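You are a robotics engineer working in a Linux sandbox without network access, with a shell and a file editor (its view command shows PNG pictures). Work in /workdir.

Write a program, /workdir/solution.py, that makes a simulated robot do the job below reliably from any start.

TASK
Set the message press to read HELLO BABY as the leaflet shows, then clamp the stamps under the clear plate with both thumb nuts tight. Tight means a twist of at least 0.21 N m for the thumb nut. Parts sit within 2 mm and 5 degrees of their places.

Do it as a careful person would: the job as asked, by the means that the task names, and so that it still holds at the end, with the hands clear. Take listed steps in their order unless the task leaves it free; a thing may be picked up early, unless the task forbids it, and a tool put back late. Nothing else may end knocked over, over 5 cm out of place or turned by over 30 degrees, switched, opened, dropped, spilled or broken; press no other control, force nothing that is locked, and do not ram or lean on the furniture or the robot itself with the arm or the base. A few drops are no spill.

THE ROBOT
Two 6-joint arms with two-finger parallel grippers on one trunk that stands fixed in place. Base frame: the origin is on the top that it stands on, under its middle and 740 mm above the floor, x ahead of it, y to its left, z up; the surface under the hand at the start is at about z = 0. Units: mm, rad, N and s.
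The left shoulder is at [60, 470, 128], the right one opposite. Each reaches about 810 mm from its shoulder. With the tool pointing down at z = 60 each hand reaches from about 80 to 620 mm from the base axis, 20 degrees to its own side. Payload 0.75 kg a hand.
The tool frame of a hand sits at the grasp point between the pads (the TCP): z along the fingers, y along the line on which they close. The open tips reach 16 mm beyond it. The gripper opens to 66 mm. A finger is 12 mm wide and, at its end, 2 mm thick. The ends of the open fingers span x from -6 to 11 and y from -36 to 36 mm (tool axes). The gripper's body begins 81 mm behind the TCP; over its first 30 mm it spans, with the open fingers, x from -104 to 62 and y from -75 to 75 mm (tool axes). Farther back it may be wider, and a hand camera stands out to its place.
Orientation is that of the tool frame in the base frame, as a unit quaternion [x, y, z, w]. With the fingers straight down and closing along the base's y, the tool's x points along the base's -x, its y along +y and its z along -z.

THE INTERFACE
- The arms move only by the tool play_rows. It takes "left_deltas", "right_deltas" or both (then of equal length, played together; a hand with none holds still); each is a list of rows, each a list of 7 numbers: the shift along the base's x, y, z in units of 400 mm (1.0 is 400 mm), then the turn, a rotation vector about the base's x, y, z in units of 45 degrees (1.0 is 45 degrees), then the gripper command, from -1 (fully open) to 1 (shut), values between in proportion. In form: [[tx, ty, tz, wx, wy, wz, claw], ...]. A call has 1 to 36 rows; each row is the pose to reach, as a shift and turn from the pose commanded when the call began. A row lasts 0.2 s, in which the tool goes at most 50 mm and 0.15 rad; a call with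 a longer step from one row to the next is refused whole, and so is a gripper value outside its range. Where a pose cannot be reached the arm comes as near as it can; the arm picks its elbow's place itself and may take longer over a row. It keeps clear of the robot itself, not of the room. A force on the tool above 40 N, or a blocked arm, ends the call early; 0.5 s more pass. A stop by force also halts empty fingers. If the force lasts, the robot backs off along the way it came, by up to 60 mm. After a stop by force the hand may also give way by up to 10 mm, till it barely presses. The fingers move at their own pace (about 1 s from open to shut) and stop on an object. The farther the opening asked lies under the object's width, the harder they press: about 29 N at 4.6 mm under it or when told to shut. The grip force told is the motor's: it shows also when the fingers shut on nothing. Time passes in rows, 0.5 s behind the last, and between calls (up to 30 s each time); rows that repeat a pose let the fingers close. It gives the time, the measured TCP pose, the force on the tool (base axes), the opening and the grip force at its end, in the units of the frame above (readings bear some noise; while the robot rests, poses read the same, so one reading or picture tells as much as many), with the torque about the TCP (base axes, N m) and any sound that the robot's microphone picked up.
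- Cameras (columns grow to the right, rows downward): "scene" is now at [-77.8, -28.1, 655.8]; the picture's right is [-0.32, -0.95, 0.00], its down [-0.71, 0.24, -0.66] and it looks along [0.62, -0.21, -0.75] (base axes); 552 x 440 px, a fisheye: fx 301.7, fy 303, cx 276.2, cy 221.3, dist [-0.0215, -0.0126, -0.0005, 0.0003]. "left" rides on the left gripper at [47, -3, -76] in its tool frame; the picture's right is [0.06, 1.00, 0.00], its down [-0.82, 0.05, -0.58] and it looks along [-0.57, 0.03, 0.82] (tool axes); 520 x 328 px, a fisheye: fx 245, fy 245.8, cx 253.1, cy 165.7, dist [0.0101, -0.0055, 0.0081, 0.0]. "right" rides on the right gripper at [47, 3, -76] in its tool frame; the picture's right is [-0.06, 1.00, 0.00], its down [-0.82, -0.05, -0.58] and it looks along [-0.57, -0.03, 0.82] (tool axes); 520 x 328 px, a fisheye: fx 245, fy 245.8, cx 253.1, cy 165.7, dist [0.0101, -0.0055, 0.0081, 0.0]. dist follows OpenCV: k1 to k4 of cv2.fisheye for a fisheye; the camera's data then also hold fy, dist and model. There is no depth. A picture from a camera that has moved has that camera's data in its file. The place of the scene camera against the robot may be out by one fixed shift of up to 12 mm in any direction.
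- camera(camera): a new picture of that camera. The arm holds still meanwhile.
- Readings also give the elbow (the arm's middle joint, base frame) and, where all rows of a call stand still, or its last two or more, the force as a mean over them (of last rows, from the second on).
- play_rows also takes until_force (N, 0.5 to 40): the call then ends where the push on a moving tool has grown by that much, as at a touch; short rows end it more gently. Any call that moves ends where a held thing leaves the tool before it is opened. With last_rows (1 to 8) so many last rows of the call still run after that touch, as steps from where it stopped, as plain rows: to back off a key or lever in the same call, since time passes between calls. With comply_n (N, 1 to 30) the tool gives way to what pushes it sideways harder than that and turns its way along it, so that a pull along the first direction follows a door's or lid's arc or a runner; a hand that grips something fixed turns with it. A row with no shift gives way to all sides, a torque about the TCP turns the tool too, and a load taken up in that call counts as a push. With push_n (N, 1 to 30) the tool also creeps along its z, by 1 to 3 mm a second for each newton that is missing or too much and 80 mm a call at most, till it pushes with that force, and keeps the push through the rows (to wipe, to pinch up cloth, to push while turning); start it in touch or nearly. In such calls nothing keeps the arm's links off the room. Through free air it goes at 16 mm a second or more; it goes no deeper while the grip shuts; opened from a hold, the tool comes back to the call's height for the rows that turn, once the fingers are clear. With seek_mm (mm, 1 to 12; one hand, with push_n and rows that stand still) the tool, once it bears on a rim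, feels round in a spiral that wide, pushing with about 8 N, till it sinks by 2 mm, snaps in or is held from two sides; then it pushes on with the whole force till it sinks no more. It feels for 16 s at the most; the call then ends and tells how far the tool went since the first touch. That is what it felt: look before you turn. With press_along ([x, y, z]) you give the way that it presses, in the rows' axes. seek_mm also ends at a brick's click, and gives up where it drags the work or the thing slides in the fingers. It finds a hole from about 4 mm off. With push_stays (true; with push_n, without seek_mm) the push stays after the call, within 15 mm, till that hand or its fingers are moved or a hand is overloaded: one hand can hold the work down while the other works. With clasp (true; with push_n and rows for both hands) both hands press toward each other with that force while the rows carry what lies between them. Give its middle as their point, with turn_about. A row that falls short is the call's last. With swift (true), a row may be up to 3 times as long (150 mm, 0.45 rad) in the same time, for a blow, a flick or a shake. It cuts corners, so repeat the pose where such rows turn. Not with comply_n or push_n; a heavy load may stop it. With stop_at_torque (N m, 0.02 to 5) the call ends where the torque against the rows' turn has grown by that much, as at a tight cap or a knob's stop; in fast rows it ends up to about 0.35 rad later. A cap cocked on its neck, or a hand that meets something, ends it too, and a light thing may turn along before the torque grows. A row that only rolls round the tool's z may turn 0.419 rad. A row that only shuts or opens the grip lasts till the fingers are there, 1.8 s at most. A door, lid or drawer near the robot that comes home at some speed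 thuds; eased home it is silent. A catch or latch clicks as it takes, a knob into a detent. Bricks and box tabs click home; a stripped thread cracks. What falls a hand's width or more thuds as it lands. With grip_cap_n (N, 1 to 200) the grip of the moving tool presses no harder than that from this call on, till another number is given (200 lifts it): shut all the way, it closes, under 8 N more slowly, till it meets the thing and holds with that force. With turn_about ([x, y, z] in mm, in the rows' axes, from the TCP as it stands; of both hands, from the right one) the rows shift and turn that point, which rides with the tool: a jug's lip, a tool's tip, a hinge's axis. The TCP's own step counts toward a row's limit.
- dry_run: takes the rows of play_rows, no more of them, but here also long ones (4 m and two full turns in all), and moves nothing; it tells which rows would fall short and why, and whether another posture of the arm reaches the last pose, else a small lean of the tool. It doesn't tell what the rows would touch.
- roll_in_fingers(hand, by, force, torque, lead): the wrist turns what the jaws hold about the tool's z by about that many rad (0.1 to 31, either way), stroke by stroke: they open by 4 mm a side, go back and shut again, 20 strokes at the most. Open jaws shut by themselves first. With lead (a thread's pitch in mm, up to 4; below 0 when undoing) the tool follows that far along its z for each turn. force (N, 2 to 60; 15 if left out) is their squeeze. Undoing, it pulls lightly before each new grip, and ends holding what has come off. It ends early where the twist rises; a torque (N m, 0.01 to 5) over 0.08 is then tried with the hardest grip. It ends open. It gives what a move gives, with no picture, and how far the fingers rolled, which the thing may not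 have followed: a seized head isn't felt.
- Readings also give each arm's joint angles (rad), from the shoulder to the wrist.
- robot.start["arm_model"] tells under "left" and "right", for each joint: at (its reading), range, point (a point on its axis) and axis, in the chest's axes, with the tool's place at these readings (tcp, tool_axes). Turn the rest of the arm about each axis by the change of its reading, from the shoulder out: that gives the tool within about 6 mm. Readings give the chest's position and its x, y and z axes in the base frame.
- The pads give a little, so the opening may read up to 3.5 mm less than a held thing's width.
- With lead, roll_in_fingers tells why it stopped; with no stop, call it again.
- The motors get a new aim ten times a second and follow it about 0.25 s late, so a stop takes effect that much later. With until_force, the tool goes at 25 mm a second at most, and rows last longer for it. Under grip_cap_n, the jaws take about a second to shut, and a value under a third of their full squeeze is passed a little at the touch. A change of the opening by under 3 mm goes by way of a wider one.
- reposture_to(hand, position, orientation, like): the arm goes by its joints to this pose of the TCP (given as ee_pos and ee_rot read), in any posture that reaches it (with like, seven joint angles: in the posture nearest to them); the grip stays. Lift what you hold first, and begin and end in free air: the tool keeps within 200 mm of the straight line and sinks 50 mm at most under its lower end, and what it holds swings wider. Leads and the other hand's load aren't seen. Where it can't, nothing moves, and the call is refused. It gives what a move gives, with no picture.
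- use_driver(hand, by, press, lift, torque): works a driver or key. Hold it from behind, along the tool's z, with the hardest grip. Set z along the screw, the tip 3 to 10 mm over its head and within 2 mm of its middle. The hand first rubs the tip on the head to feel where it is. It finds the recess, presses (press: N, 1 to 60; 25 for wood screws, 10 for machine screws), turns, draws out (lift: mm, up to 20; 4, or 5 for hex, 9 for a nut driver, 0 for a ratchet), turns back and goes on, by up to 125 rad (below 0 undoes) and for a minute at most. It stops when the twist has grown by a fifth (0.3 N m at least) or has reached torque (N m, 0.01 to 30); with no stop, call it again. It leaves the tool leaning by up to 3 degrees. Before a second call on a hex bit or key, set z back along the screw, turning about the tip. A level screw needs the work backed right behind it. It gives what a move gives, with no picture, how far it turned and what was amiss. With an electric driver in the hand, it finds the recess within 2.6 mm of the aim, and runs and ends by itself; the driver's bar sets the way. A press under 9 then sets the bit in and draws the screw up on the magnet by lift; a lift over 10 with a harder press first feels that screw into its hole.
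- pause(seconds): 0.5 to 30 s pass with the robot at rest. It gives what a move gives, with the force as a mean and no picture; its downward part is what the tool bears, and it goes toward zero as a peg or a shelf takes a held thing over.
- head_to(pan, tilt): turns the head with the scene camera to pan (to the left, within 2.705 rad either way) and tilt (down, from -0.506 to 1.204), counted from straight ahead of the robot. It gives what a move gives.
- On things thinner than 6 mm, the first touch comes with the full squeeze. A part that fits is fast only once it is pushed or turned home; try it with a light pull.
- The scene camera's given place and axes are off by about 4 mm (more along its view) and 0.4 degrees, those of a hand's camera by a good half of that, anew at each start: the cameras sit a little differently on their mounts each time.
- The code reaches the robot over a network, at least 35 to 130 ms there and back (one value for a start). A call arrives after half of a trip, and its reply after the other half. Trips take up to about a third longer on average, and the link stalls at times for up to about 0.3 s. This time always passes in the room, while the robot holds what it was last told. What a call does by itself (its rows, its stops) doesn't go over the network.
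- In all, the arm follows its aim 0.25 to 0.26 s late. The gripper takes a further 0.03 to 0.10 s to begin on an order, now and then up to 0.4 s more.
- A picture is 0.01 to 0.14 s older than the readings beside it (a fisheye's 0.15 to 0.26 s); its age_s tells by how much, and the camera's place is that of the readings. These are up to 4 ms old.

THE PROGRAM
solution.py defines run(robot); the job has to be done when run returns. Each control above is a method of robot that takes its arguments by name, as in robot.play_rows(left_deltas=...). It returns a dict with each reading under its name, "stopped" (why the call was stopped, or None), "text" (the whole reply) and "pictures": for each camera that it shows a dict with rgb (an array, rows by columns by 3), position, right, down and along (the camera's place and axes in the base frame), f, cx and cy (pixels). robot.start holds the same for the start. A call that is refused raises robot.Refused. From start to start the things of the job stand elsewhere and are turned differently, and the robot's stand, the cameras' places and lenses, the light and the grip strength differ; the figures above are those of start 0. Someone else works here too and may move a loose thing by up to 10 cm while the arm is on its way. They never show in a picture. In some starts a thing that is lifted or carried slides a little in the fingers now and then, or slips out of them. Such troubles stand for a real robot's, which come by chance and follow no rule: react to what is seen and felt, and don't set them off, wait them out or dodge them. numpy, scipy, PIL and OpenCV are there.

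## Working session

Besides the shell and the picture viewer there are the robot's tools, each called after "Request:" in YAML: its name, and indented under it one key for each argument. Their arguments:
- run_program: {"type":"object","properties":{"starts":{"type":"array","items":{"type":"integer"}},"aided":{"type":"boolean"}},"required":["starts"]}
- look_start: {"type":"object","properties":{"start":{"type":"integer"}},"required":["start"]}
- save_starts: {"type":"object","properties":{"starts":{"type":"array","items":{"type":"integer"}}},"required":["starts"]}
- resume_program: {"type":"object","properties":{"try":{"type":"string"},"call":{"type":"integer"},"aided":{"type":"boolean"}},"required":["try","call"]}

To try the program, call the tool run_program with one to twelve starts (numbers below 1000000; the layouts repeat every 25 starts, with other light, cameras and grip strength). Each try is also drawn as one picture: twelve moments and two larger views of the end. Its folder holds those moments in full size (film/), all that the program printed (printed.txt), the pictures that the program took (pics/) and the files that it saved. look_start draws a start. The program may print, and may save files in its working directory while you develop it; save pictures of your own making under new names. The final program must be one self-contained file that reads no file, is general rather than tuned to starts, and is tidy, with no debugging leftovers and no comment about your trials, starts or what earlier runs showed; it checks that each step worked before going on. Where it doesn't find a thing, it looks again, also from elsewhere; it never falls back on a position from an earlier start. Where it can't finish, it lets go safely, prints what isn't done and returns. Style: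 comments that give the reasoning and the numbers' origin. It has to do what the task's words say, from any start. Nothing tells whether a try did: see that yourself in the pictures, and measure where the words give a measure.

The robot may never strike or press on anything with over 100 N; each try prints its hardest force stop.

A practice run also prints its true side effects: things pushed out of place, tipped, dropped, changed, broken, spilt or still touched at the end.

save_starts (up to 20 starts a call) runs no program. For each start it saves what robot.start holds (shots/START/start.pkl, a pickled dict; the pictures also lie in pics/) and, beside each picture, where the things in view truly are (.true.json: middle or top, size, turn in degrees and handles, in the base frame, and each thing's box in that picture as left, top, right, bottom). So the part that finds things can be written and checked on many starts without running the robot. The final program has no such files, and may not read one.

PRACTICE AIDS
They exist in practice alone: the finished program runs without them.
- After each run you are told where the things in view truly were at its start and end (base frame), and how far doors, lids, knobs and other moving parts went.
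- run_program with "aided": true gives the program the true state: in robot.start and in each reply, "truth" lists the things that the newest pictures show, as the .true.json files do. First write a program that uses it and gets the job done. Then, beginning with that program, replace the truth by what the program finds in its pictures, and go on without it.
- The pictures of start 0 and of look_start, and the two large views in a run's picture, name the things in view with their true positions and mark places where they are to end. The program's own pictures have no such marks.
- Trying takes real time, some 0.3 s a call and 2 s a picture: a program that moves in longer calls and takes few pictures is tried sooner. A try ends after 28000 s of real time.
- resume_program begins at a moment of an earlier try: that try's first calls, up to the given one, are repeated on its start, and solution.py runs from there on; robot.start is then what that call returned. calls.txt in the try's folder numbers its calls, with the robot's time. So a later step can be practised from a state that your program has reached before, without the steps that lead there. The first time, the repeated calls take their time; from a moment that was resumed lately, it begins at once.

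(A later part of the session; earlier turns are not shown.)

Request:
run_program:
  starts: [158,159,160,161,162,163,164,165,166,167,172,173]

```text
start 158: the program ran to its end; ended at 880 s after 531 calls; force stops 0; side effects: none; picture: runs/041_start158/film.png
truly, at the start (base frame, mm): letter b stamp middle [376.0, 34.0, 11.0], turned -67.0 degrees; letter o stamp middle [15.0, 157.0, 11.0], turned 27.0 degrees; letter y stamp middle [342.0, 2.0, 11.0], turned 140.0 degrees; letter l stamp middle [54.0, 84.0, 11.0], turned -152.0 degrees; letter a stamp middle [133.0, 143.0, 11.0], turned -67.0 degrees; letter e stamp middle [136.0, -274.0, 11.0], turned -125.0 degrees; letter l stamp middle [41.0, -220.0, 11.0], turned 59.0 degrees; letter h stamp middle [137.0, -337.0, 11.0], turned -93.0 degrees; letter b stamp middle [342.0, -235.0, 11.0], turned -78.0 degrees; clamp plate middle [396.0, 185.0, 18.0], turned -90.0 degrees; thumb nut middle [393.0, -407.0, 8.0], turned -101.0 degrees; thumb nut middle [273.0, -428.0, 8.0], turned 151.0 degrees; letter f stamp middle [208.0, 107.0, 15.0], turned -90.0 degrees; press frame middle [245.0, -80.0, 28.0], turned -90.0 degrees; letter r stamp middle [262.0, -267.0, 15.0], turned -90.0 degrees; leaflet middle [568.0, -149.0, 133.0], turned -96.0 degrees
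truly, at the end (base frame, mm): letter b stamp middle [223.0, -93.0, 22.0], turned -90.0 degrees; letter o stamp middle [266.0, -132.0, 22.0], turned -90.0 degrees; letter y stamp middle [223.0, -119.0, 22.0], turned -90.0 degrees; letter l stamp middle [267.0, -106.0, 22.0], turned -90.0 degrees; letter a stamp middle [223.0, -67.0, 22.0], turned -90.0 degrees; letter e stamp middle [267.0, -55.0, 22.0], turned -90.0 degrees; letter l stamp middle [267.0, -80.0, 22.0], turned -90.0 degrees; letter h stamp middle [267.0, -29.0, 22.0], turned -90.0 degrees; letter b stamp middle [223.0, -42.0, 22.0], turned -90.0 degrees; clamp plate middle [245.0, -81.0, 51.0], turned 90.0 degrees; thumb nut middle [244.0, -164.0, 46.0], turned -83.0 degrees; thumb nut middle [246.0, 4.0, 46.0], turned 95.0 degrees; letter v stamp middle [208.0, -315.0, 15.0], turned -90.0 degrees; letter r stamp middle [262.0, -267.0, 15.0], turned -90.0 degrees; letter f stamp middle [208.0, 107.0, 15.0], turned -90.0 degrees; leaflet middle [568.0, -149.0, 133.0], turned -96.0 degrees
the nut at y = 84 withstands 0.48 N m
the nut at y = -84 withstands 0.44 N m
the nut at y = -84 withstands 0.45 N m
the nut at y = 84 withstands 0.46 N m
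The press reads HELLO BABY, and both nuts are tight.

start 159: the program ran to its end; ended at 845 s after 507 calls; force stops 0; side effects: none; picture: runs/041_start159/film.png
truly, at the start (base frame, mm): letter b stamp middle [24.0, 211.0, 11.0], turned -158.0 degrees; letter o stamp middle [126.0, 341.0, 11.0], turned 73.0 degrees; letter y stamp middle [342.0, 72.0, 11.0], turned 22.0 degrees; letter l stamp middle [376.0, -44.0, 11.0], turned 104.0 degrees; letter a stamp middle [327.0, -3.0, 11.0], turned 59.0 degrees; letter e stamp middle [420.0, 70.0, 11.0], turned 134.0 degrees; letter l stamp middle [410.0, -132.0, 11.0], turned 116.0 degrees; letter h stamp middle [386.0, -309.0, 11.0], turned 99.0 degrees; letter b stamp middle [346.0, -118.0, 11.0], turned 127.0 degrees; clamp plate middle [368.0, 312.0, 18.0], turned -58.0 degrees; thumb nut middle [485.0, -241.0, 8.0], turned 135.0 degrees; thumb nut middle [357.0, -208.0, 8.0], turned -90.0 degrees; press frame middle [245.0, -30.0, 28.0], turned -90.0 degrees; letter r stamp middle [262.0, -217.0, 15.0], turned -90.0 degrees; letter f stamp middle [208.0, 157.0, 15.0], turned -90.0 degrees; leaflet middle [588.0, 26.0, 133.0], turned -95.0 degrees
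truly, at the end (base frame, mm): letter b stamp middle [223.0, 8.0, 22.0], turned -90.0 degrees; letter o stamp middle [266.0, -82.0, 22.0], turned -90.0 degrees; letter y stamp middle [223.0, -69.0, 22.0], turned -90.0 degrees; letter l stamp middle [267.0, -56.0, 22.0], turned -90.0 degrees; letter a stamp middle [223.0, -17.0, 22.0], turned -91.0 degrees; letter e stamp middle [267.0, -5.0, 22.0], turned -90.0 degrees; letter l stamp middle [267.0, -30.0, 22.0], turned -90.0 degrees; letter h stamp middle [267.0, 21.0, 22.0], turned 90.0 degrees; letter b stamp middle [223.0, -43.0, 22.0], turned -90.0 degrees; clamp plate middle [245.0, -31.0, 51.0], turned -91.0 degrees; thumb nut middle [246.0, 54.0, 46.0], turned 144.0 degrees; thumb nut middle [244.0, -114.0, 46.0], turned -173.0 degrees; letter v stamp middle [208.0, -265.0, 15.0], turned -90.0 degrees; letter r stamp middle [262.0, -217.0, 15.0], turned -90.0 degrees; letter f stamp middle [208.0, 157.0, 15.0], turned -90.0 degrees
the nut at y = 84 withstands 0.48 N m
the nut at y = -84 withstands 0.41 N m
the nut at y = -84 withstands 0.39 N m
the nut at y = 84 withstands 0.43 N m
The press reads HELLO BABY, and both nuts are tight.

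start 160: the program ran to its end; ended at 975 s after 587 calls; force stops 0; side effects: none; picture: runs/041_start160/film.png
truly, at the start (base frame, mm): letter b stamp middle [117.0, 183.0, 11.0], turned -124.0 degrees; letter o stamp middle [122.0, -84.0, 11.0], turned 154.0 degrees; letter y stamp middle [284.0, 257.0, 11.0], turned -166.0 degrees; letter l stamp middle [181.0, 13.0, 11.0], turned -55.0 degrees; letter a stamp middle [345.0, -188.0, 11.0], turned -126.0 degrees; letter e stamp middle [346.0, -383.0, 11.0], turned 31.0 degrees; letter l stamp middle [422.0, -259.0, 11.0], turned 43.0 degrees; letter h stamp middle [340.0, -307.0, 11.0], turned 72.0 degrees; letter b stamp middle [424.0, -471.0, 11.0], turned -145.0 degrees; clamp plate middle [409.0, 35.0, 18.0], turned -108.0 degrees; thumb nut middle [477.0, -360.0, 8.0], turned 68.0 degrees; thumb nut middle [114.0, -285.0, 8.0], turned -78.0 degrees; letter f stamp middle [208.0, 57.0, 15.0], turned -90.0 degrees; press frame middle [245.0, -130.0, 28.0], turned -90.0 degrees; letter r stamp middle [262.0, -317.0, 15.0], turned -90.0 degrees; letter v stamp middle [208.0, -365.0, 15.0], turned -90.0 degrees
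truly, at the end (base frame, mm): letter b stamp middle [222.0, -143.0, 22.0], turned -90.0 degrees; letter o stamp middle [267.0, -181.0, 22.0], turned -90.0 degrees; letter y stamp middle [223.0, -168.0, 22.0], turned -90.0 degrees; letter l stamp middle [266.0, -155.0, 22.0], turned -90.0 degrees; letter a stamp middle [223.0, -117.0, 22.0], turned -90.0 degrees; letter e stamp middle [266.0, -104.0, 22.0], turned -90.0 degrees; letter l stamp middle [267.0, -130.0, 22.0], turned -90.0 degrees; letter h stamp middle [267.0, -79.0, 22.0], turned 90.0 degrees; letter b stamp middle [223.0, -91.0, 22.0], turned -90.0 degrees; clamp plate middle [244.0, -130.0, 51.0], turned 90.0 degrees; thumb nut middle [244.0, -214.0, 46.0], turned 7.0 degrees; thumb nut middle [245.0, -46.0, 46.0], turned -175.0 degrees; letter v stamp middle [208.0, -365.0, 15.0], turned -90.0 degrees; letter r stamp middle [262.0, -317.0, 15.0], turned -90.0 degrees; press frame middle [245.0, -130.0, 28.0], turned -90.0 degrees
the nut at y = 84 withstands 0.39 N m
the nut at y = -84 withstands 0.40 N m
the nut at y = -84 withstands 0.39 N m
the nut at y = 84 withstands 0.39 N m
The press reads HELLO BABY, and both nuts are tight.

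start 161: the program ran to its end; ended at 916 s after 533 calls; force stops 0; side effects: none; picture: runs/041_start161/film.png
truly, at the start (base frame, mm): letter b stamp middle [331.0, 77.0, 11.0], turned -16.0 degrees; letter o stamp middle [417.0, 150.0, 11.0], turned 101.0 degrees; letter y stamp middle [185.0, 383.0, 11.0], turned 21.0 degrees; letter l stamp middle [202.0, 163.0, 11.0], turned 49.0 degrees; letter a stamp middle [308.0, -31.0, 11.0], turned -52.0 degrees; letter e stamp middle [331.0, -143.0, 11.0], turned -119.0 degrees; letter l stamp middle [154.0, -366.0, 11.0], turned -130.0 degrees; letter h stamp middle [285.0, -292.0, 11.0], turned -27.0 degrees; letter b stamp middle [6.0, -271.0, 11.0], turned -156.0 degrees; clamp plate middle [393.0, 357.0, 18.0], turned -28.0 degrees; thumb nut middle [395.0, -278.0, 8.0], turned -69.0 degrees; thumb nut middle [396.0, -218.0, 8.0], turned -38.0 degrees; leaflet middle [550.0, -79.0, 133.0], turned -90.0 degrees; press frame middle [195.0, 20.0, 28.0], turned -90.0 degrees; letter r stamp middle [212.0, -167.0, 15.0], turned -90.0 degrees; letter f stamp middle [158.0, 207.0, 15.0], turned -90.0 degrees
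truly, at the end (base frame, mm): letter b stamp middle [173.0, 59.0, 22.0], turned -90.0 degrees; letter o stamp middle [216.0, -31.0, 22.0], turned 90.0 degrees; letter y stamp middle [173.0, -18.0, 22.0], turned -90.0 degrees; letter l stamp middle [217.0, -6.0, 22.0], turned -91.0 degrees; letter a stamp middle [173.0, 33.0, 22.0], turned -91.0 degrees; letter e stamp middle [217.0, 46.0, 22.0], turned -91.0 degrees; letter l stamp middle [217.0, 20.0, 22.0], turned -91.0 degrees; letter h stamp middle [217.0, 71.0, 22.0], turned -90.0 degrees; letter b stamp middle [173.0, 7.0, 22.0], turned -90.0 degrees; clamp plate middle [194.0, 20.0, 51.0], turned -91.0 degrees; thumb nut middle [194.0, -64.0, 46.0], turned 4.0 degrees; thumb nut middle [196.0, 104.0, 46.0], turned -134.0 degrees; letter v stamp middle [158.0, -215.0, 15.0], turned -90.0 degrees; letter f stamp middle [158.0, 207.0, 15.0], turned -90.0 degrees; letter r stamp middle [212.0, -167.0, 15.0], turned -90.0 degrees
the left arm was stopped: out of reach
the nut at y = 84 withstands 0.39 N m
the nut at y = -84 withstands 0.39 N m
the nut at y = -84 withstands 0.45 N m
the nut at y = 84 withstands 0.44 N m
The press reads HELLO BABY, and both nuts are tight.

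start 162: the program ran to its end; ended at 987 s after 592 calls; force stops 0; side effects: none; picture: runs/041_start162/film.png
truly, at the start (base frame, mm): letter b stamp middle [169.0, 235.0, 11.0], turned 3.0 degrees; letter o stamp middle [258.0, 105.0, 15.0], turned -90.0 degrees; letter y stamp middle [148.0, 95.0, 11.0], turned 122.0 degrees; letter l stamp middle [440.0, 59.0, 11.0], turned -95.0 degrees; letter a stamp middle [400.0, -218.0, 11.0], turned 158.0 degrees; letter e stamp middle [372.0, -454.0, 11.0], turned 6.0 degrees; letter l stamp middle [326.0, -272.0, 11.0], turned -58.0 degrees; letter h stamp middle [387.0, -346.0, 11.0], turned 67.0 degrees; letter b stamp middle [179.0, -326.0, 11.0], turned -171.0 degrees; clamp plate middle [398.0, 196.0, 18.0], turned 98.0 degrees; thumb nut middle [122.0, -150.0, 8.0], turned 91.0 degrees; thumb nut middle [450.0, -43.0, 8.0], turned -74.0 degrees; press frame middle [295.0, -130.0, 28.0], turned -90.0 degrees; letter f stamp middle [258.0, 57.0, 15.0], turned -90.0 degrees; letter r stamp middle [312.0, -317.0, 15.0], turned -90.0 degrees; leaflet middle [632.0, -55.0, 133.0], turned -89.0 degrees
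truly, at the end (base frame, mm): letter b stamp middle [273.0, -143.0, 22.0], turned -91.0 degrees; letter o stamp middle [316.0, -182.0, 22.0], turned 90.0 degrees; letter y stamp middle [272.0, -169.0, 22.0], turned -90.0 degrees; letter l stamp middle [316.0, -156.0, 22.0], turned -90.0 degrees; letter a stamp middle [273.0, -118.0, 22.0], turned -90.0 degrees; letter e stamp middle [317.0, -105.0, 22.0], turned -90.0 degrees; letter l stamp middle [317.0, -130.0, 22.0], turned -90.0 degrees; letter h stamp middle [317.0, -79.0, 22.0], turned 90.0 degrees; letter b stamp middle [273.0, -92.0, 22.0], turned -90.0 degrees; clamp plate middle [295.0, -130.0, 51.0], turned 90.0 degrees; thumb nut middle [295.0, -46.0, 46.0], turned 97.0 degrees; thumb nut middle [294.0, -214.0, 46.0], turned 50.0 degrees; letter v stamp middle [258.0, -365.0, 15.0], turned -90.0 degrees; letter r stamp middle [312.0, -317.0, 15.0], turned -90.0 degrees; press frame middle [295.0, -130.0, 28.0], turned -90.0 degrees
the nut at y = 84 withstands 0.48 N m
the nut at y = -84 withstands 0.43 N m
the nut at y = -84 withstands 0.49 N m
the nut at y = 84 withstands 0.40 N m
The press reads HELLO BABY, and both nuts are tight.

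start 163: the program ran to its end; ended at 829 s after 528 calls; force stops 0; side effects: none; picture: runs/041_start163/film.png
truly, at the start (base frame, mm): letter b stamp middle [183.0, 320.0, 11.0], turned -104.0 degrees; letter o stamp middle [146.0, 4.0, 11.0], turned -68.0 degrees; letter y stamp middle [397.0, 30.0, 11.0], turned 67.0 degrees; letter l stamp middle [93.0, 130.0, 11.0], turned -147.0 degrees; letter a stamp middle [175.0, 226.0, 11.0], turned -68.0 degrees; letter e stamp middle [386.0, -369.0, 11.0], turned -138.0 degrees; letter l stamp middle [276.0, -401.0, 11.0], turned 1.0 degrees; letter h stamp middle [401.0, -319.0, 11.0], turned 115.0 degrees; letter b stamp middle [430.0, -83.0, 11.0], turned 68.0 degrees; clamp plate middle [480.0, 176.0, 18.0], turned 16.0 degrees; thumb nut middle [144.0, -72.0, 8.0], turned 8.0 degrees; thumb nut middle [435.0, -256.0, 8.0], turned -141.0 degrees; letter r stamp middle [312.0, -217.0, 15.0], turned -90.0 degrees; press frame middle [295.0, -30.0, 28.0], turned -90.0 degrees; letter f stamp middle [258.0, 157.0, 15.0], turned -90.0 degrees; letter v stamp middle [258.0, -265.0, 15.0], turned -90.0 degrees
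truly, at the end (base frame, mm): letter b stamp middle [272.0, -42.0, 22.0], turned -90.0 degrees; letter o stamp middle [316.0, -81.0, 22.0], turned -90.0 degrees; letter y stamp middle [272.0, -68.0, 22.0], turned -90.0 degrees; letter l stamp middle [317.0, -55.0, 22.0], turned -90.0 degrees; letter a stamp middle [272.0, -17.0, 22.0], turned -90.0 degrees; letter e stamp middle [316.0, -4.0, 22.0], turned -90.0 degrees; letter l stamp middle [316.0, -30.0, 22.0], turned -90.0 degrees; letter h stamp middle [316.0, 21.0, 22.0], turned 90.0 degrees; letter b stamp middle [272.0, 9.0, 22.0], turned -90.0 degrees; clamp plate middle [295.0, -30.0, 51.0], turned 90.0 degrees; thumb nut middle [295.0, 54.0, 46.0], turned -40.0 degrees; thumb nut middle [294.0, -114.0, 46.0], turned 138.0 degrees; letter v stamp middle [258.0, -265.0, 15.0], turned -90.0 degrees; letter r stamp middle [312.0, -217.0, 15.0], turned -90.0 degrees; letter f stamp middle [258.0, 157.0, 15.0], turned -90.0 degrees
the nut at y = 84 withstands 0.39 N m
the nut at y = -84 withstands 0.50 N m
the nut at y = -84 withstands 0.45 N m
the nut at y = 84 withstands 0.41 N m
The press reads HELLO BABY, and both nuts are tight.

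start 164: the program ran to its end; ended at 894 s after 547 calls; force stops 0; side effects: none; picture: runs/041_start164/film.png
truly, at the start (base frame, mm): letter b stamp middle [462.0, 43.0, 11.0], turned -115.0 degrees; letter o stamp middle [383.0, 104.0, 11.0], turned 125.0 degrees; letter y stamp middle [355.0, 36.0, 11.0], turned -46.0 degrees; letter l stamp middle [420.0, -131.0, 11.0], turned -113.0 degrees; letter a stamp middle [442.0, -58.0, 11.0], turned 111.0 degrees; letter e stamp middle [475.0, -381.0, 11.0], turned -59.0 degrees; letter l stamp middle [140.0, -259.0, 11.0], turned 129.0 degrees; letter h stamp middle [475.0, -130.0, 11.0], turned 89.0 degrees; letter b stamp middle [374.0, -92.0, 11.0], turned -165.0 degrees; clamp plate middle [220.0, 237.0, 18.0], turned -159.0 degrees; thumb nut middle [476.0, -450.0, 8.0], turned 2.0 degrees; thumb nut middle [405.0, -503.0, 8.0], turned -130.0 degrees; letter f stamp middle [258.0, 57.0, 15.0], turned -90.0 degrees; press frame middle [295.0, -130.0, 28.0], turned -90.0 degrees; letter r stamp middle [312.0, -317.0, 15.0], turned -90.0 degrees; letter v stamp middle [258.0, -365.0, 15.0], turned -90.0 degrees
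truly, at the end (base frame, mm): letter b stamp middle [273.0, -143.0, 22.0], turned -90.0 degrees; letter o stamp middle [317.0, -182.0, 22.0], turned 90.0 degrees; letter y stamp middle [273.0, -169.0, 22.0], turned -90.0 degrees; letter l stamp middle [317.0, -131.0, 22.0], turned -91.0 degrees; letter a stamp middle [273.0, -118.0, 22.0], turned -90.0 degrees; letter e stamp middle [317.0, -105.0, 22.0], turned -90.0 degrees; letter l stamp middle [317.0, -156.0, 22.0], turned -90.0 degrees; letter h stamp middle [317.0, -79.0, 22.0], turned 90.0 degrees; letter b stamp middle [273.0, -92.0, 22.0], turned -90.0 degrees; clamp plate middle [295.0, -131.0, 51.0], turned 89.0 degrees; thumb nut middle [295.0, -46.0, 46.0], turned 97.0 degrees; thumb nut middle [294.0, -214.0, 46.0], turned -174.0 degrees; letter v stamp middle [258.0, -365.0, 15.0], turned -90.0 degrees; letter r stamp middle [312.0, -317.0, 15.0], turned -90.0 degrees; press frame middle [295.0, -130.0, 28.0], turned -90.0 degrees
the nut at y = 84 withstands 0.43 N m
the nut at y = -84 withstands 0.41 N m
the nut at y = -84 withstands 0.45 N m
the nut at y = 84 withstands 0.42 N m
The press reads HELLO BABY, and both nuts are tight.

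start 165: the program ran to its end; ended at 1101 s after 632 calls; force stops 0; side effects: none; picture: runs/041_start165/film.png
truly, at the start (base frame, mm): letter b stamp middle [432.0, -14.0, 11.0], turned 167.0 degrees; letter o stamp middle [176.0, 64.0, 11.0], turned -51.0 degrees; letter y stamp middle [172.0, 119.0, 11.0], turned -148.0 degrees; letter l stamp middle [428.0, 85.0, 11.0], turned 171.0 degrees; letter a stamp middle [429.0, -83.0, 11.0], turned -46.0 degrees; letter e stamp middle [405.0, -488.0, 11.0], turned 116.0 degrees; letter l stamp middle [440.0, -217.0, 11.0], turned 5.0 degrees; letter h stamp middle [373.0, -250.0, 11.0], turned -167.0 degrees; letter b stamp middle [136.0, -316.0, 11.0], turned -114.0 degrees; clamp plate middle [372.0, 234.0, 18.0], turned -5.0 degrees; thumb nut middle [480.0, 42.0, 8.0], turned -174.0 degrees; thumb nut middle [86.0, -163.0, 8.0], turned 76.0 degrees; press frame middle [295.0, -130.0, 28.0], turned -90.0 degrees; letter f stamp middle [258.0, 57.0, 15.0], turned -90.0 degrees; letter r stamp middle [312.0, -317.0, 15.0], turned -90.0 degrees; leaflet middle [627.0, -176.0, 133.0], turned -91.0 degrees
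truly, at the end (base frame, mm): letter b stamp middle [273.0, -143.0, 22.0], turned -90.0 degrees; letter o stamp middle [317.0, -182.0, 22.0], turned -90.0 degrees; letter y stamp middle [272.0, -169.0, 22.0], turned -90.0 degrees; letter l stamp middle [317.0, -156.0, 22.0], turned -90.0 degrees; letter a stamp middle [273.0, -117.0, 22.0], turned -90.0 degrees; letter e stamp middle [317.0, -105.0, 22.0], turned -90.0 degrees; letter l stamp middle [317.0, -130.0, 22.0], turned -90.0 degrees; letter h stamp middle [317.0, -79.0, 22.0], turned -90.0 degrees; letter b stamp middle [273.0, -92.0, 22.0], turned -90.0 degrees; clamp plate middle [295.0, -131.0, 51.0], turned -91.0 degrees; thumb nut middle [294.0, -214.0, 46.0], turned -132.0 degrees; thumb nut middle [295.0, -46.0, 46.0], turned 50.0 degrees; letter v stamp middle [258.0, -365.0, 15.0], turned -90.0 degrees; letter r stamp middle [312.0, -317.0, 15.0], turned -90.0 degrees; press frame middle [295.0, -130.0, 28.0], turned -90.0 degrees
the stamp L is no longer where it was
the stamp B lies too deep in the fingers
the nut at y = 84 withstands 0.42 N m
the nut at y = -84 withstands 0.42 N m
the nut at y = -84 withstands 0.45 N m
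the nut at y = 84 withstands 0.40 N m
The press reads HELLO BABY, and both nuts are tight.

start 166: the program ran to its end; ended at 967 s after 531 calls; force stops 0; side effects: none; picture: runs/041_start166/film.png
truly, at the start (base frame, mm): letter b stamp middle [30.0, 149.0, 11.0], turned -79.0 degrees; letter o stamp middle [-37.0, 373.0, 11.0], turned -78.0 degrees; letter y stamp middle [260.0, 442.0, 11.0], turned -65.0 degrees; letter l stamp middle [338.0, 144.0, 11.0], turned 74.0 degrees; letter a stamp middle [55.0, 213.0, 11.0], turned 166.0 degrees; letter e stamp middle [80.0, -100.0, 11.0], turned -21.0 degrees; letter l stamp middle [353.0, -106.0, 11.0], turned -82.0 degrees; letter h stamp middle [96.0, 0.0, 11.0], turned 120.0 degrees; letter b stamp middle [333.0, -233.0, 11.0], turned -129.0 degrees; clamp plate middle [310.0, 303.0, 18.0], turned -75.0 degrees; thumb nut middle [425.0, -175.0, 8.0], turned -86.0 degrees; thumb nut middle [284.0, -111.0, 8.0], turned 133.0 degrees; letter f stamp middle [158.0, 257.0, 15.0], turned -90.0 degrees; leaflet middle [510.0, 78.0, 133.0], turned -96.0 degrees; press frame middle [195.0, 70.0, 28.0], turned -90.0 degrees; letter v stamp middle [158.0, -165.0, 15.0], turned -90.0 degrees
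truly, at the end (base frame, mm): letter b stamp middle [173.0, 108.0, 22.0], turned -90.0 degrees; letter o stamp middle [217.0, 18.0, 22.0], turned -90.0 degrees; letter y stamp middle [173.0, 31.0, 22.0], turned -90.0 degrees; letter l stamp middle [217.0, 70.0, 22.0], turned -90.0 degrees; letter a stamp middle [173.0, 83.0, 22.0], turned -90.0 degrees; letter e stamp middle [217.0, 95.0, 22.0], turned -90.0 degrees; letter l stamp middle [217.0, 44.0, 22.0], turned -90.0 degrees; letter h stamp middle [217.0, 120.0, 22.0], turned 90.0 degrees; letter b stamp middle [173.0, 57.0, 22.0], turned -90.0 degrees; clamp plate middle [194.0, 70.0, 51.0], turned -90.0 degrees; thumb nut middle [194.0, -14.0, 46.0], turned 93.0 degrees; thumb nut middle [196.0, 154.0, 46.0], turned -175.0 degrees; letter f stamp middle [158.0, 257.0, 15.0], turned -90.0 degrees; letter v stamp middle [158.0, -165.0, 15.0], turned -90.0 degrees; letter r stamp middle [212.0, -117.0, 15.0], turned -90.0 degrees
the left arm was stopped: out of reach
the left arm was stopped: out of reach
the nut at y = 84 withstands 0.43 N m
the nut at y = -84 withstands 0.42 N m
the nut at y = -84 withstands 0.41 N m
the nut at y = 84 withstands 0.51 N m
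The press reads HELLO BABY, and both nuts are tight.

start 167: the program ran to its end; ended at 942 s after 535 calls; force stops 0; side effects: none; picture: runs/041_start167/film.png
truly, at the start (base frame, mm): letter b stamp middle [419.0, 132.0, 11.0], turned 147.0 degrees; letter o stamp middle [218.0, 155.0, 12.0], turned 142.0 degrees; letter y stamp middle [75.0, 98.0, 11.0], turned 113.0 degrees; letter l stamp middle [162.0, 253.0, 11.0], turned -56.0 degrees; letter a stamp middle [383.0, -19.0, 11.0], turned 54.0 degrees; letter e stamp middle [431.0, 22.0, 11.0], turned -30.0 degrees; letter l stamp middle [367.0, -139.0, 11.0], turned -164.0 degrees; letter h stamp middle [75.0, -295.0, 11.0], turned 129.0 degrees; letter b stamp middle [56.0, -169.0, 11.0], turned -118.0 degrees; clamp plate middle [367.0, 294.0, 18.0], turned -90.0 degrees; thumb nut middle [309.0, -158.0, 8.0], turned 59.0 degrees; thumb nut middle [423.0, -290.0, 8.0], turned -161.0 degrees; press frame middle [245.0, 20.0, 28.0], turned -90.0 degrees; letter r stamp middle [262.0, -167.0, 15.0], turned -90.0 degrees; letter f stamp middle [208.0, 207.0, 15.0], turned -90.0 degrees; leaflet middle [568.0, -3.0, 133.0], turned -89.0 degrees
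truly, at the end (base frame, mm): letter b stamp middle [224.0, 58.0, 22.0], turned -90.0 degrees; letter o stamp middle [266.0, -31.0, 22.0], turned 89.0 degrees; letter y stamp middle [223.0, -18.0, 22.0], turned -90.0 degrees; letter l stamp middle [267.0, -6.0, 22.0], turned -91.0 degrees; letter a stamp middle [223.0, 33.0, 22.0], turned -90.0 degrees; letter e stamp middle [267.0, 45.0, 22.0], turned -90.0 degrees; letter l stamp middle [267.0, 20.0, 22.0], turned -91.0 degrees; letter h stamp middle [267.0, 71.0, 22.0], turned -90.0 degrees; letter b stamp middle [223.0, 7.0, 22.0], turned -91.0 degrees; clamp plate middle [245.0, 20.0, 51.0], turned -90.0 degrees; thumb nut middle [246.0, 104.0, 46.0], turned 91.0 degrees; thumb nut middle [244.0, -64.0, 46.0], turned -85.0 degrees; letter v stamp middle [208.0, -215.0, 15.0], turned -90.0 degrees; letter f stamp middle [208.0, 207.0, 15.0], turned -90.0 degrees; letter r stamp middle [262.0, -167.0, 15.0], turned -90.0 degrees
the left arm does not reach [268. -41.  61.]
the nut at y = 84 withstands 0.39 N m
the nut at y = -84 withstands 0.47 N m
the nut at y = -84 withstands 0.42 N m
the nut at y = 84 withstands 0.47 N m
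The press reads HELLO BABY, and both nuts are tight.

start 172: the program ran to its end; ended at 889 s after 559 calls; force stops 0; side effects: none; picture: runs/041_start172/film.png
truly, at the start (base frame, mm): letter b stamp middle [161.0, 11.0, 11.0], turned -39.0 degrees; letter o stamp middle [248.0, 333.0, 11.0], turned 180.0 degrees; letter y stamp middle [90.0, 254.0, 11.0], turned -89.0 degrees; letter l stamp middle [150.0, 126.0, 11.0], turned -81.0 degrees; letter a stamp middle [468.0, 9.0, 11.0], turned 79.0 degrees; letter e stamp middle [474.0, -98.0, 11.0], turned -19.0 degrees; letter l stamp middle [157.0, -266.0, 11.0], turned -95.0 degrees; letter h stamp middle [400.0, -259.0, 11.0], turned -99.0 degrees; letter b stamp middle [55.0, -89.0, 11.0], turned 95.0 degrees; clamp plate middle [462.0, 255.0, 18.0], turned 176.0 degrees; thumb nut middle [126.0, -130.0, 8.0], turned -66.0 degrees; thumb nut middle [416.0, -74.0, 8.0], turned -151.0 degrees; letter f stamp middle [258.0, 157.0, 15.0], turned -90.0 degrees; press frame middle [295.0, -30.0, 28.0], turned -90.0 degrees; letter r stamp middle [312.0, -217.0, 15.0], turned -90.0 degrees; letter v stamp middle [258.0, -265.0, 15.0], turned -90.0 degrees
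truly, at the end (base frame, mm): letter b stamp middle [273.0, 9.0, 22.0], turned -90.0 degrees; letter o stamp middle [316.0, -81.0, 22.0], turned -90.0 degrees; letter y stamp middle [272.0, -68.0, 22.0], turned -90.0 degrees; letter l stamp middle [316.0, -56.0, 22.0], turned -90.0 degrees; letter a stamp middle [273.0, -17.0, 22.0], turned -90.0 degrees; letter e stamp middle [317.0, -4.0, 22.0], turned -90.0 degrees; letter l stamp middle [317.0, -30.0, 22.0], turned -90.0 degrees; letter h stamp middle [317.0, 21.0, 22.0], turned -90.0 degrees; letter b stamp middle [273.0, -43.0, 22.0], turned -90.0 degrees; clamp plate middle [295.0, -30.0, 51.0], turned 90.0 degrees; thumb nut middle [294.0, -114.0, 46.0], turned -177.0 degrees; thumb nut middle [295.0, 54.0, 46.0], turned -43.0 degrees; letter v stamp middle [258.0, -265.0, 15.0], turned -90.0 degrees; letter r stamp middle [312.0, -217.0, 15.0], turned -90.0 degrees; letter f stamp middle [258.0, 157.0, 15.0], turned -90.0 degrees
the stamp A lies too deep in the fingers
the nut at y = 84 withstands 0.44 N m
the right arm was stopped: stopped in row 15 (right hand): the torque grew by the amount asked; the commanded pose is now the measured one
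the nut at y = -84 withstands 0.40 N m
the nut at y = -84 withstands 0.39 N m
the nut at y = 84 withstands 0.41 N m
The press reads HELLO BABY, and both nuts are tight.

start 173: the program ran to its end; ended at 851 s after 538 calls; force stops 0; side effects: none; picture: runs/041_start173/film.png
truly, at the start (base frame, mm): letter b stamp middle [328.0, 334.0, 11.0], turned 16.0 degrees; letter o stamp middle [94.0, 48.0, 11.0], turned -133.0 degrees; letter y stamp middle [431.0, 320.0, 11.0], turned 143.0 degrees; letter l stamp middle [119.0, 215.0, 11.0], turned 10.0 degrees; letter a stamp middle [455.0, -60.0, 11.0], turned 46.0 degrees; letter e stamp middle [414.0, -281.0, 11.0], turned -173.0 degrees; letter l stamp middle [168.0, -16.0, 11.0], turned -45.0 degrees; letter h stamp middle [55.0, -196.0, 11.0], turned 94.0 degrees; letter b stamp middle [399.0, -216.0, 11.0], turned -119.0 degrees; clamp plate middle [436.0, 117.0, 18.0], turned -69.0 degrees; thumb nut middle [112.0, -310.0, 8.0], turned -67.0 degrees; thumb nut middle [469.0, -122.0, 8.0], turned -124.0 degrees; press frame middle [295.0, -30.0, 28.0], turned -90.0 degrees; letter f stamp middle [258.0, 157.0, 15.0], turned -90.0 degrees; letter r stamp middle [312.0, -217.0, 15.0], turned -90.0 degrees; letter v stamp middle [258.0, -265.0, 15.0], turned -90.0 degrees
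truly, at the end (base frame, mm): letter b stamp middle [273.0, -43.0, 22.0], turned -90.0 degrees; letter o stamp middle [316.0, -82.0, 22.0], turned -90.0 degrees; letter y stamp middle [273.0, -69.0, 22.0], turned -90.0 degrees; letter l stamp middle [317.0, -56.0, 22.0], turned -91.0 degrees; letter a stamp middle [273.0, -17.0, 22.0], turned -90.0 degrees; letter e stamp middle [317.0, -5.0, 22.0], turned -90.0 degrees; letter l stamp middle [317.0, -31.0, 22.0], turned -90.0 degrees; letter h stamp middle [317.0, 21.0, 22.0], turned 90.0 degrees; letter b stamp middle [273.0, 8.0, 22.0], turned -90.0 degrees; clamp plate middle [295.0, -31.0, 51.0], turned 90.0 degrees; thumb nut middle [294.0, -114.0, 46.0], turned -129.0 degrees; thumb nut middle [296.0, 54.0, 46.0], turned 49.0 degrees; letter v stamp middle [258.0, -265.0, 15.0], turned -90.0 degrees; letter r stamp middle [312.0, -217.0, 15.0], turned -90.0 degrees; letter f stamp middle [258.0, 157.0, 15.0], turned -90.0 degrees
the nut at y = 84 withstands 0.48 N m
the nut at y = -84 withstands 0.42 N m
the nut at y = -84 withstands 0.43 N m
the nut at y = 84 withstands 0.43 N m
The press reads HELLO BABY, and both nuts are tight.
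```

```bash
cd /workdir && md5sum solution.py final_041.py && ls runs/041_start158 runs/041_start158/film && for d in runs/041_*; do echo "$d: $(grep -vE 'withstands|reads HELLO' $d/printed.txt | tr '\n' '|')"; done; grep -lE "thud|crack" runs/041_*/calls.txt; head -5 runs/041_start166/calls.txt | cut -c1-250
```

```text
6f5a408423b85136ac9e746b1584ea5a  solution.py
6f5a408423b85136ac9e746b1584ea5a  final_041.py
runs/041_start158:
calls.txt
film
film.png
pics
printed.txt
solution.py

runs/041_start158/film:
00_0s.png
01_39s.png
02_80s.png
03_113s.png
04_159s.png
05_222s.png
06_277s.png
07_386s.png
08_542s.png
09_670s.png
10_786s.png
11_880s.png
runs/041_start158: 
runs/041_start159: 
runs/041_start160: 
runs/041_start161: the left arm was stopped: out of reach|
runs/041_start162: 
runs/041_start163: 
runs/041_start164: 
runs/041_start165: the stamp L is no longer where it was|the stamp B lies too deep in the fingers|
runs/041_start166: the left arm was stopped: out of reach|the left arm was stopped: out of reach|
runs/041_start167: the left arm does not reach [268. -41.  61.]|
runs/041_start172: the stamp A lies too deep in the fingers|the right arm was stopped: stopped in row 15 (right hand): the torque grew by the amount asked; the commanded pose is now the measured one|
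runs/041_start173: 
1 2.7 s play_rows
2 4.7 s play_rows
3 6.0 s head_to
4 6.0 s camera
5 13.4 s play_rows
```

View /workdir/runs/041_start166/film.png

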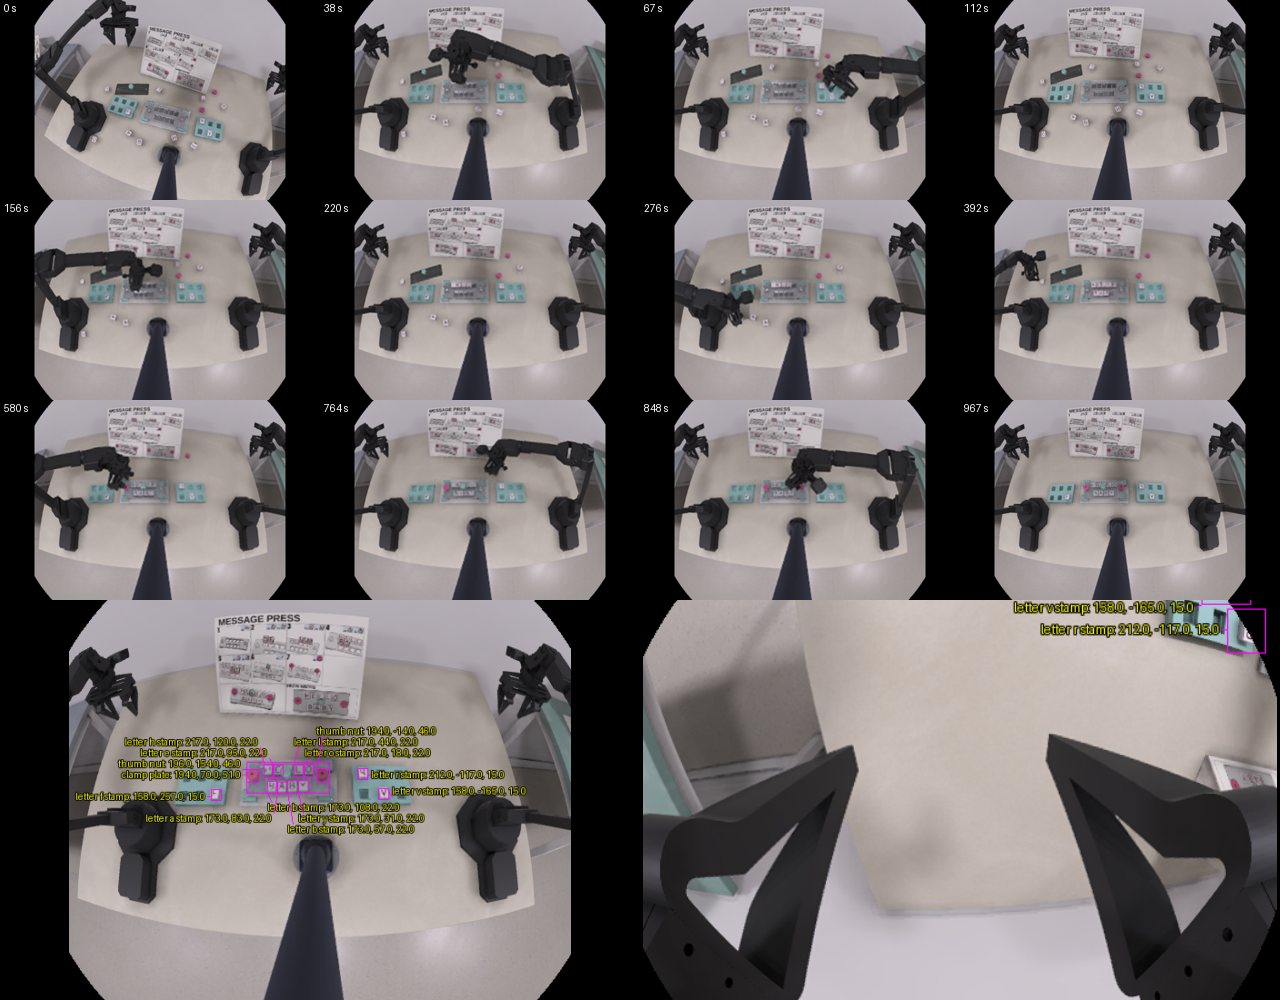

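```bash
cd /workdir && ls runs/041_start166/pics | tail -4; ls runs/041_start166/pics | wc -l; grep -nE "reach|stop" runs/041_start16[167]/calls.txt | cut -c1-260 | head; python - <<'E'
import glob,cv2,numpy as np
ims=[]
for d in sorted(glob.glob('runs/041_*')):
    im=cv2.imread(sorted(glob.glob(d+'/film/*.png'))[-1]);h,w=im.shape[:2]
    c=im[int(h*.30):int(h*.60),int(w*.27):int(w*.80)]
    c=cv2.resize(c,(620,int(620*c.shape[0]/c.shape[1])),interpolation=cv2.INTER_CUBIC)
    cv2.putText(c,d[-3:],(4,18),0,.6,(0,0,255),2);ims.append(c)
print(h,w)
cv2.imwrite('v/ends041.png',np.vstack([np.hstack(ims[i:i+3]) for i in range(0,12,3)]))
E
```

```text
558_right.json
558_right.png
573_left.json
573_left.png
262
400 640
```

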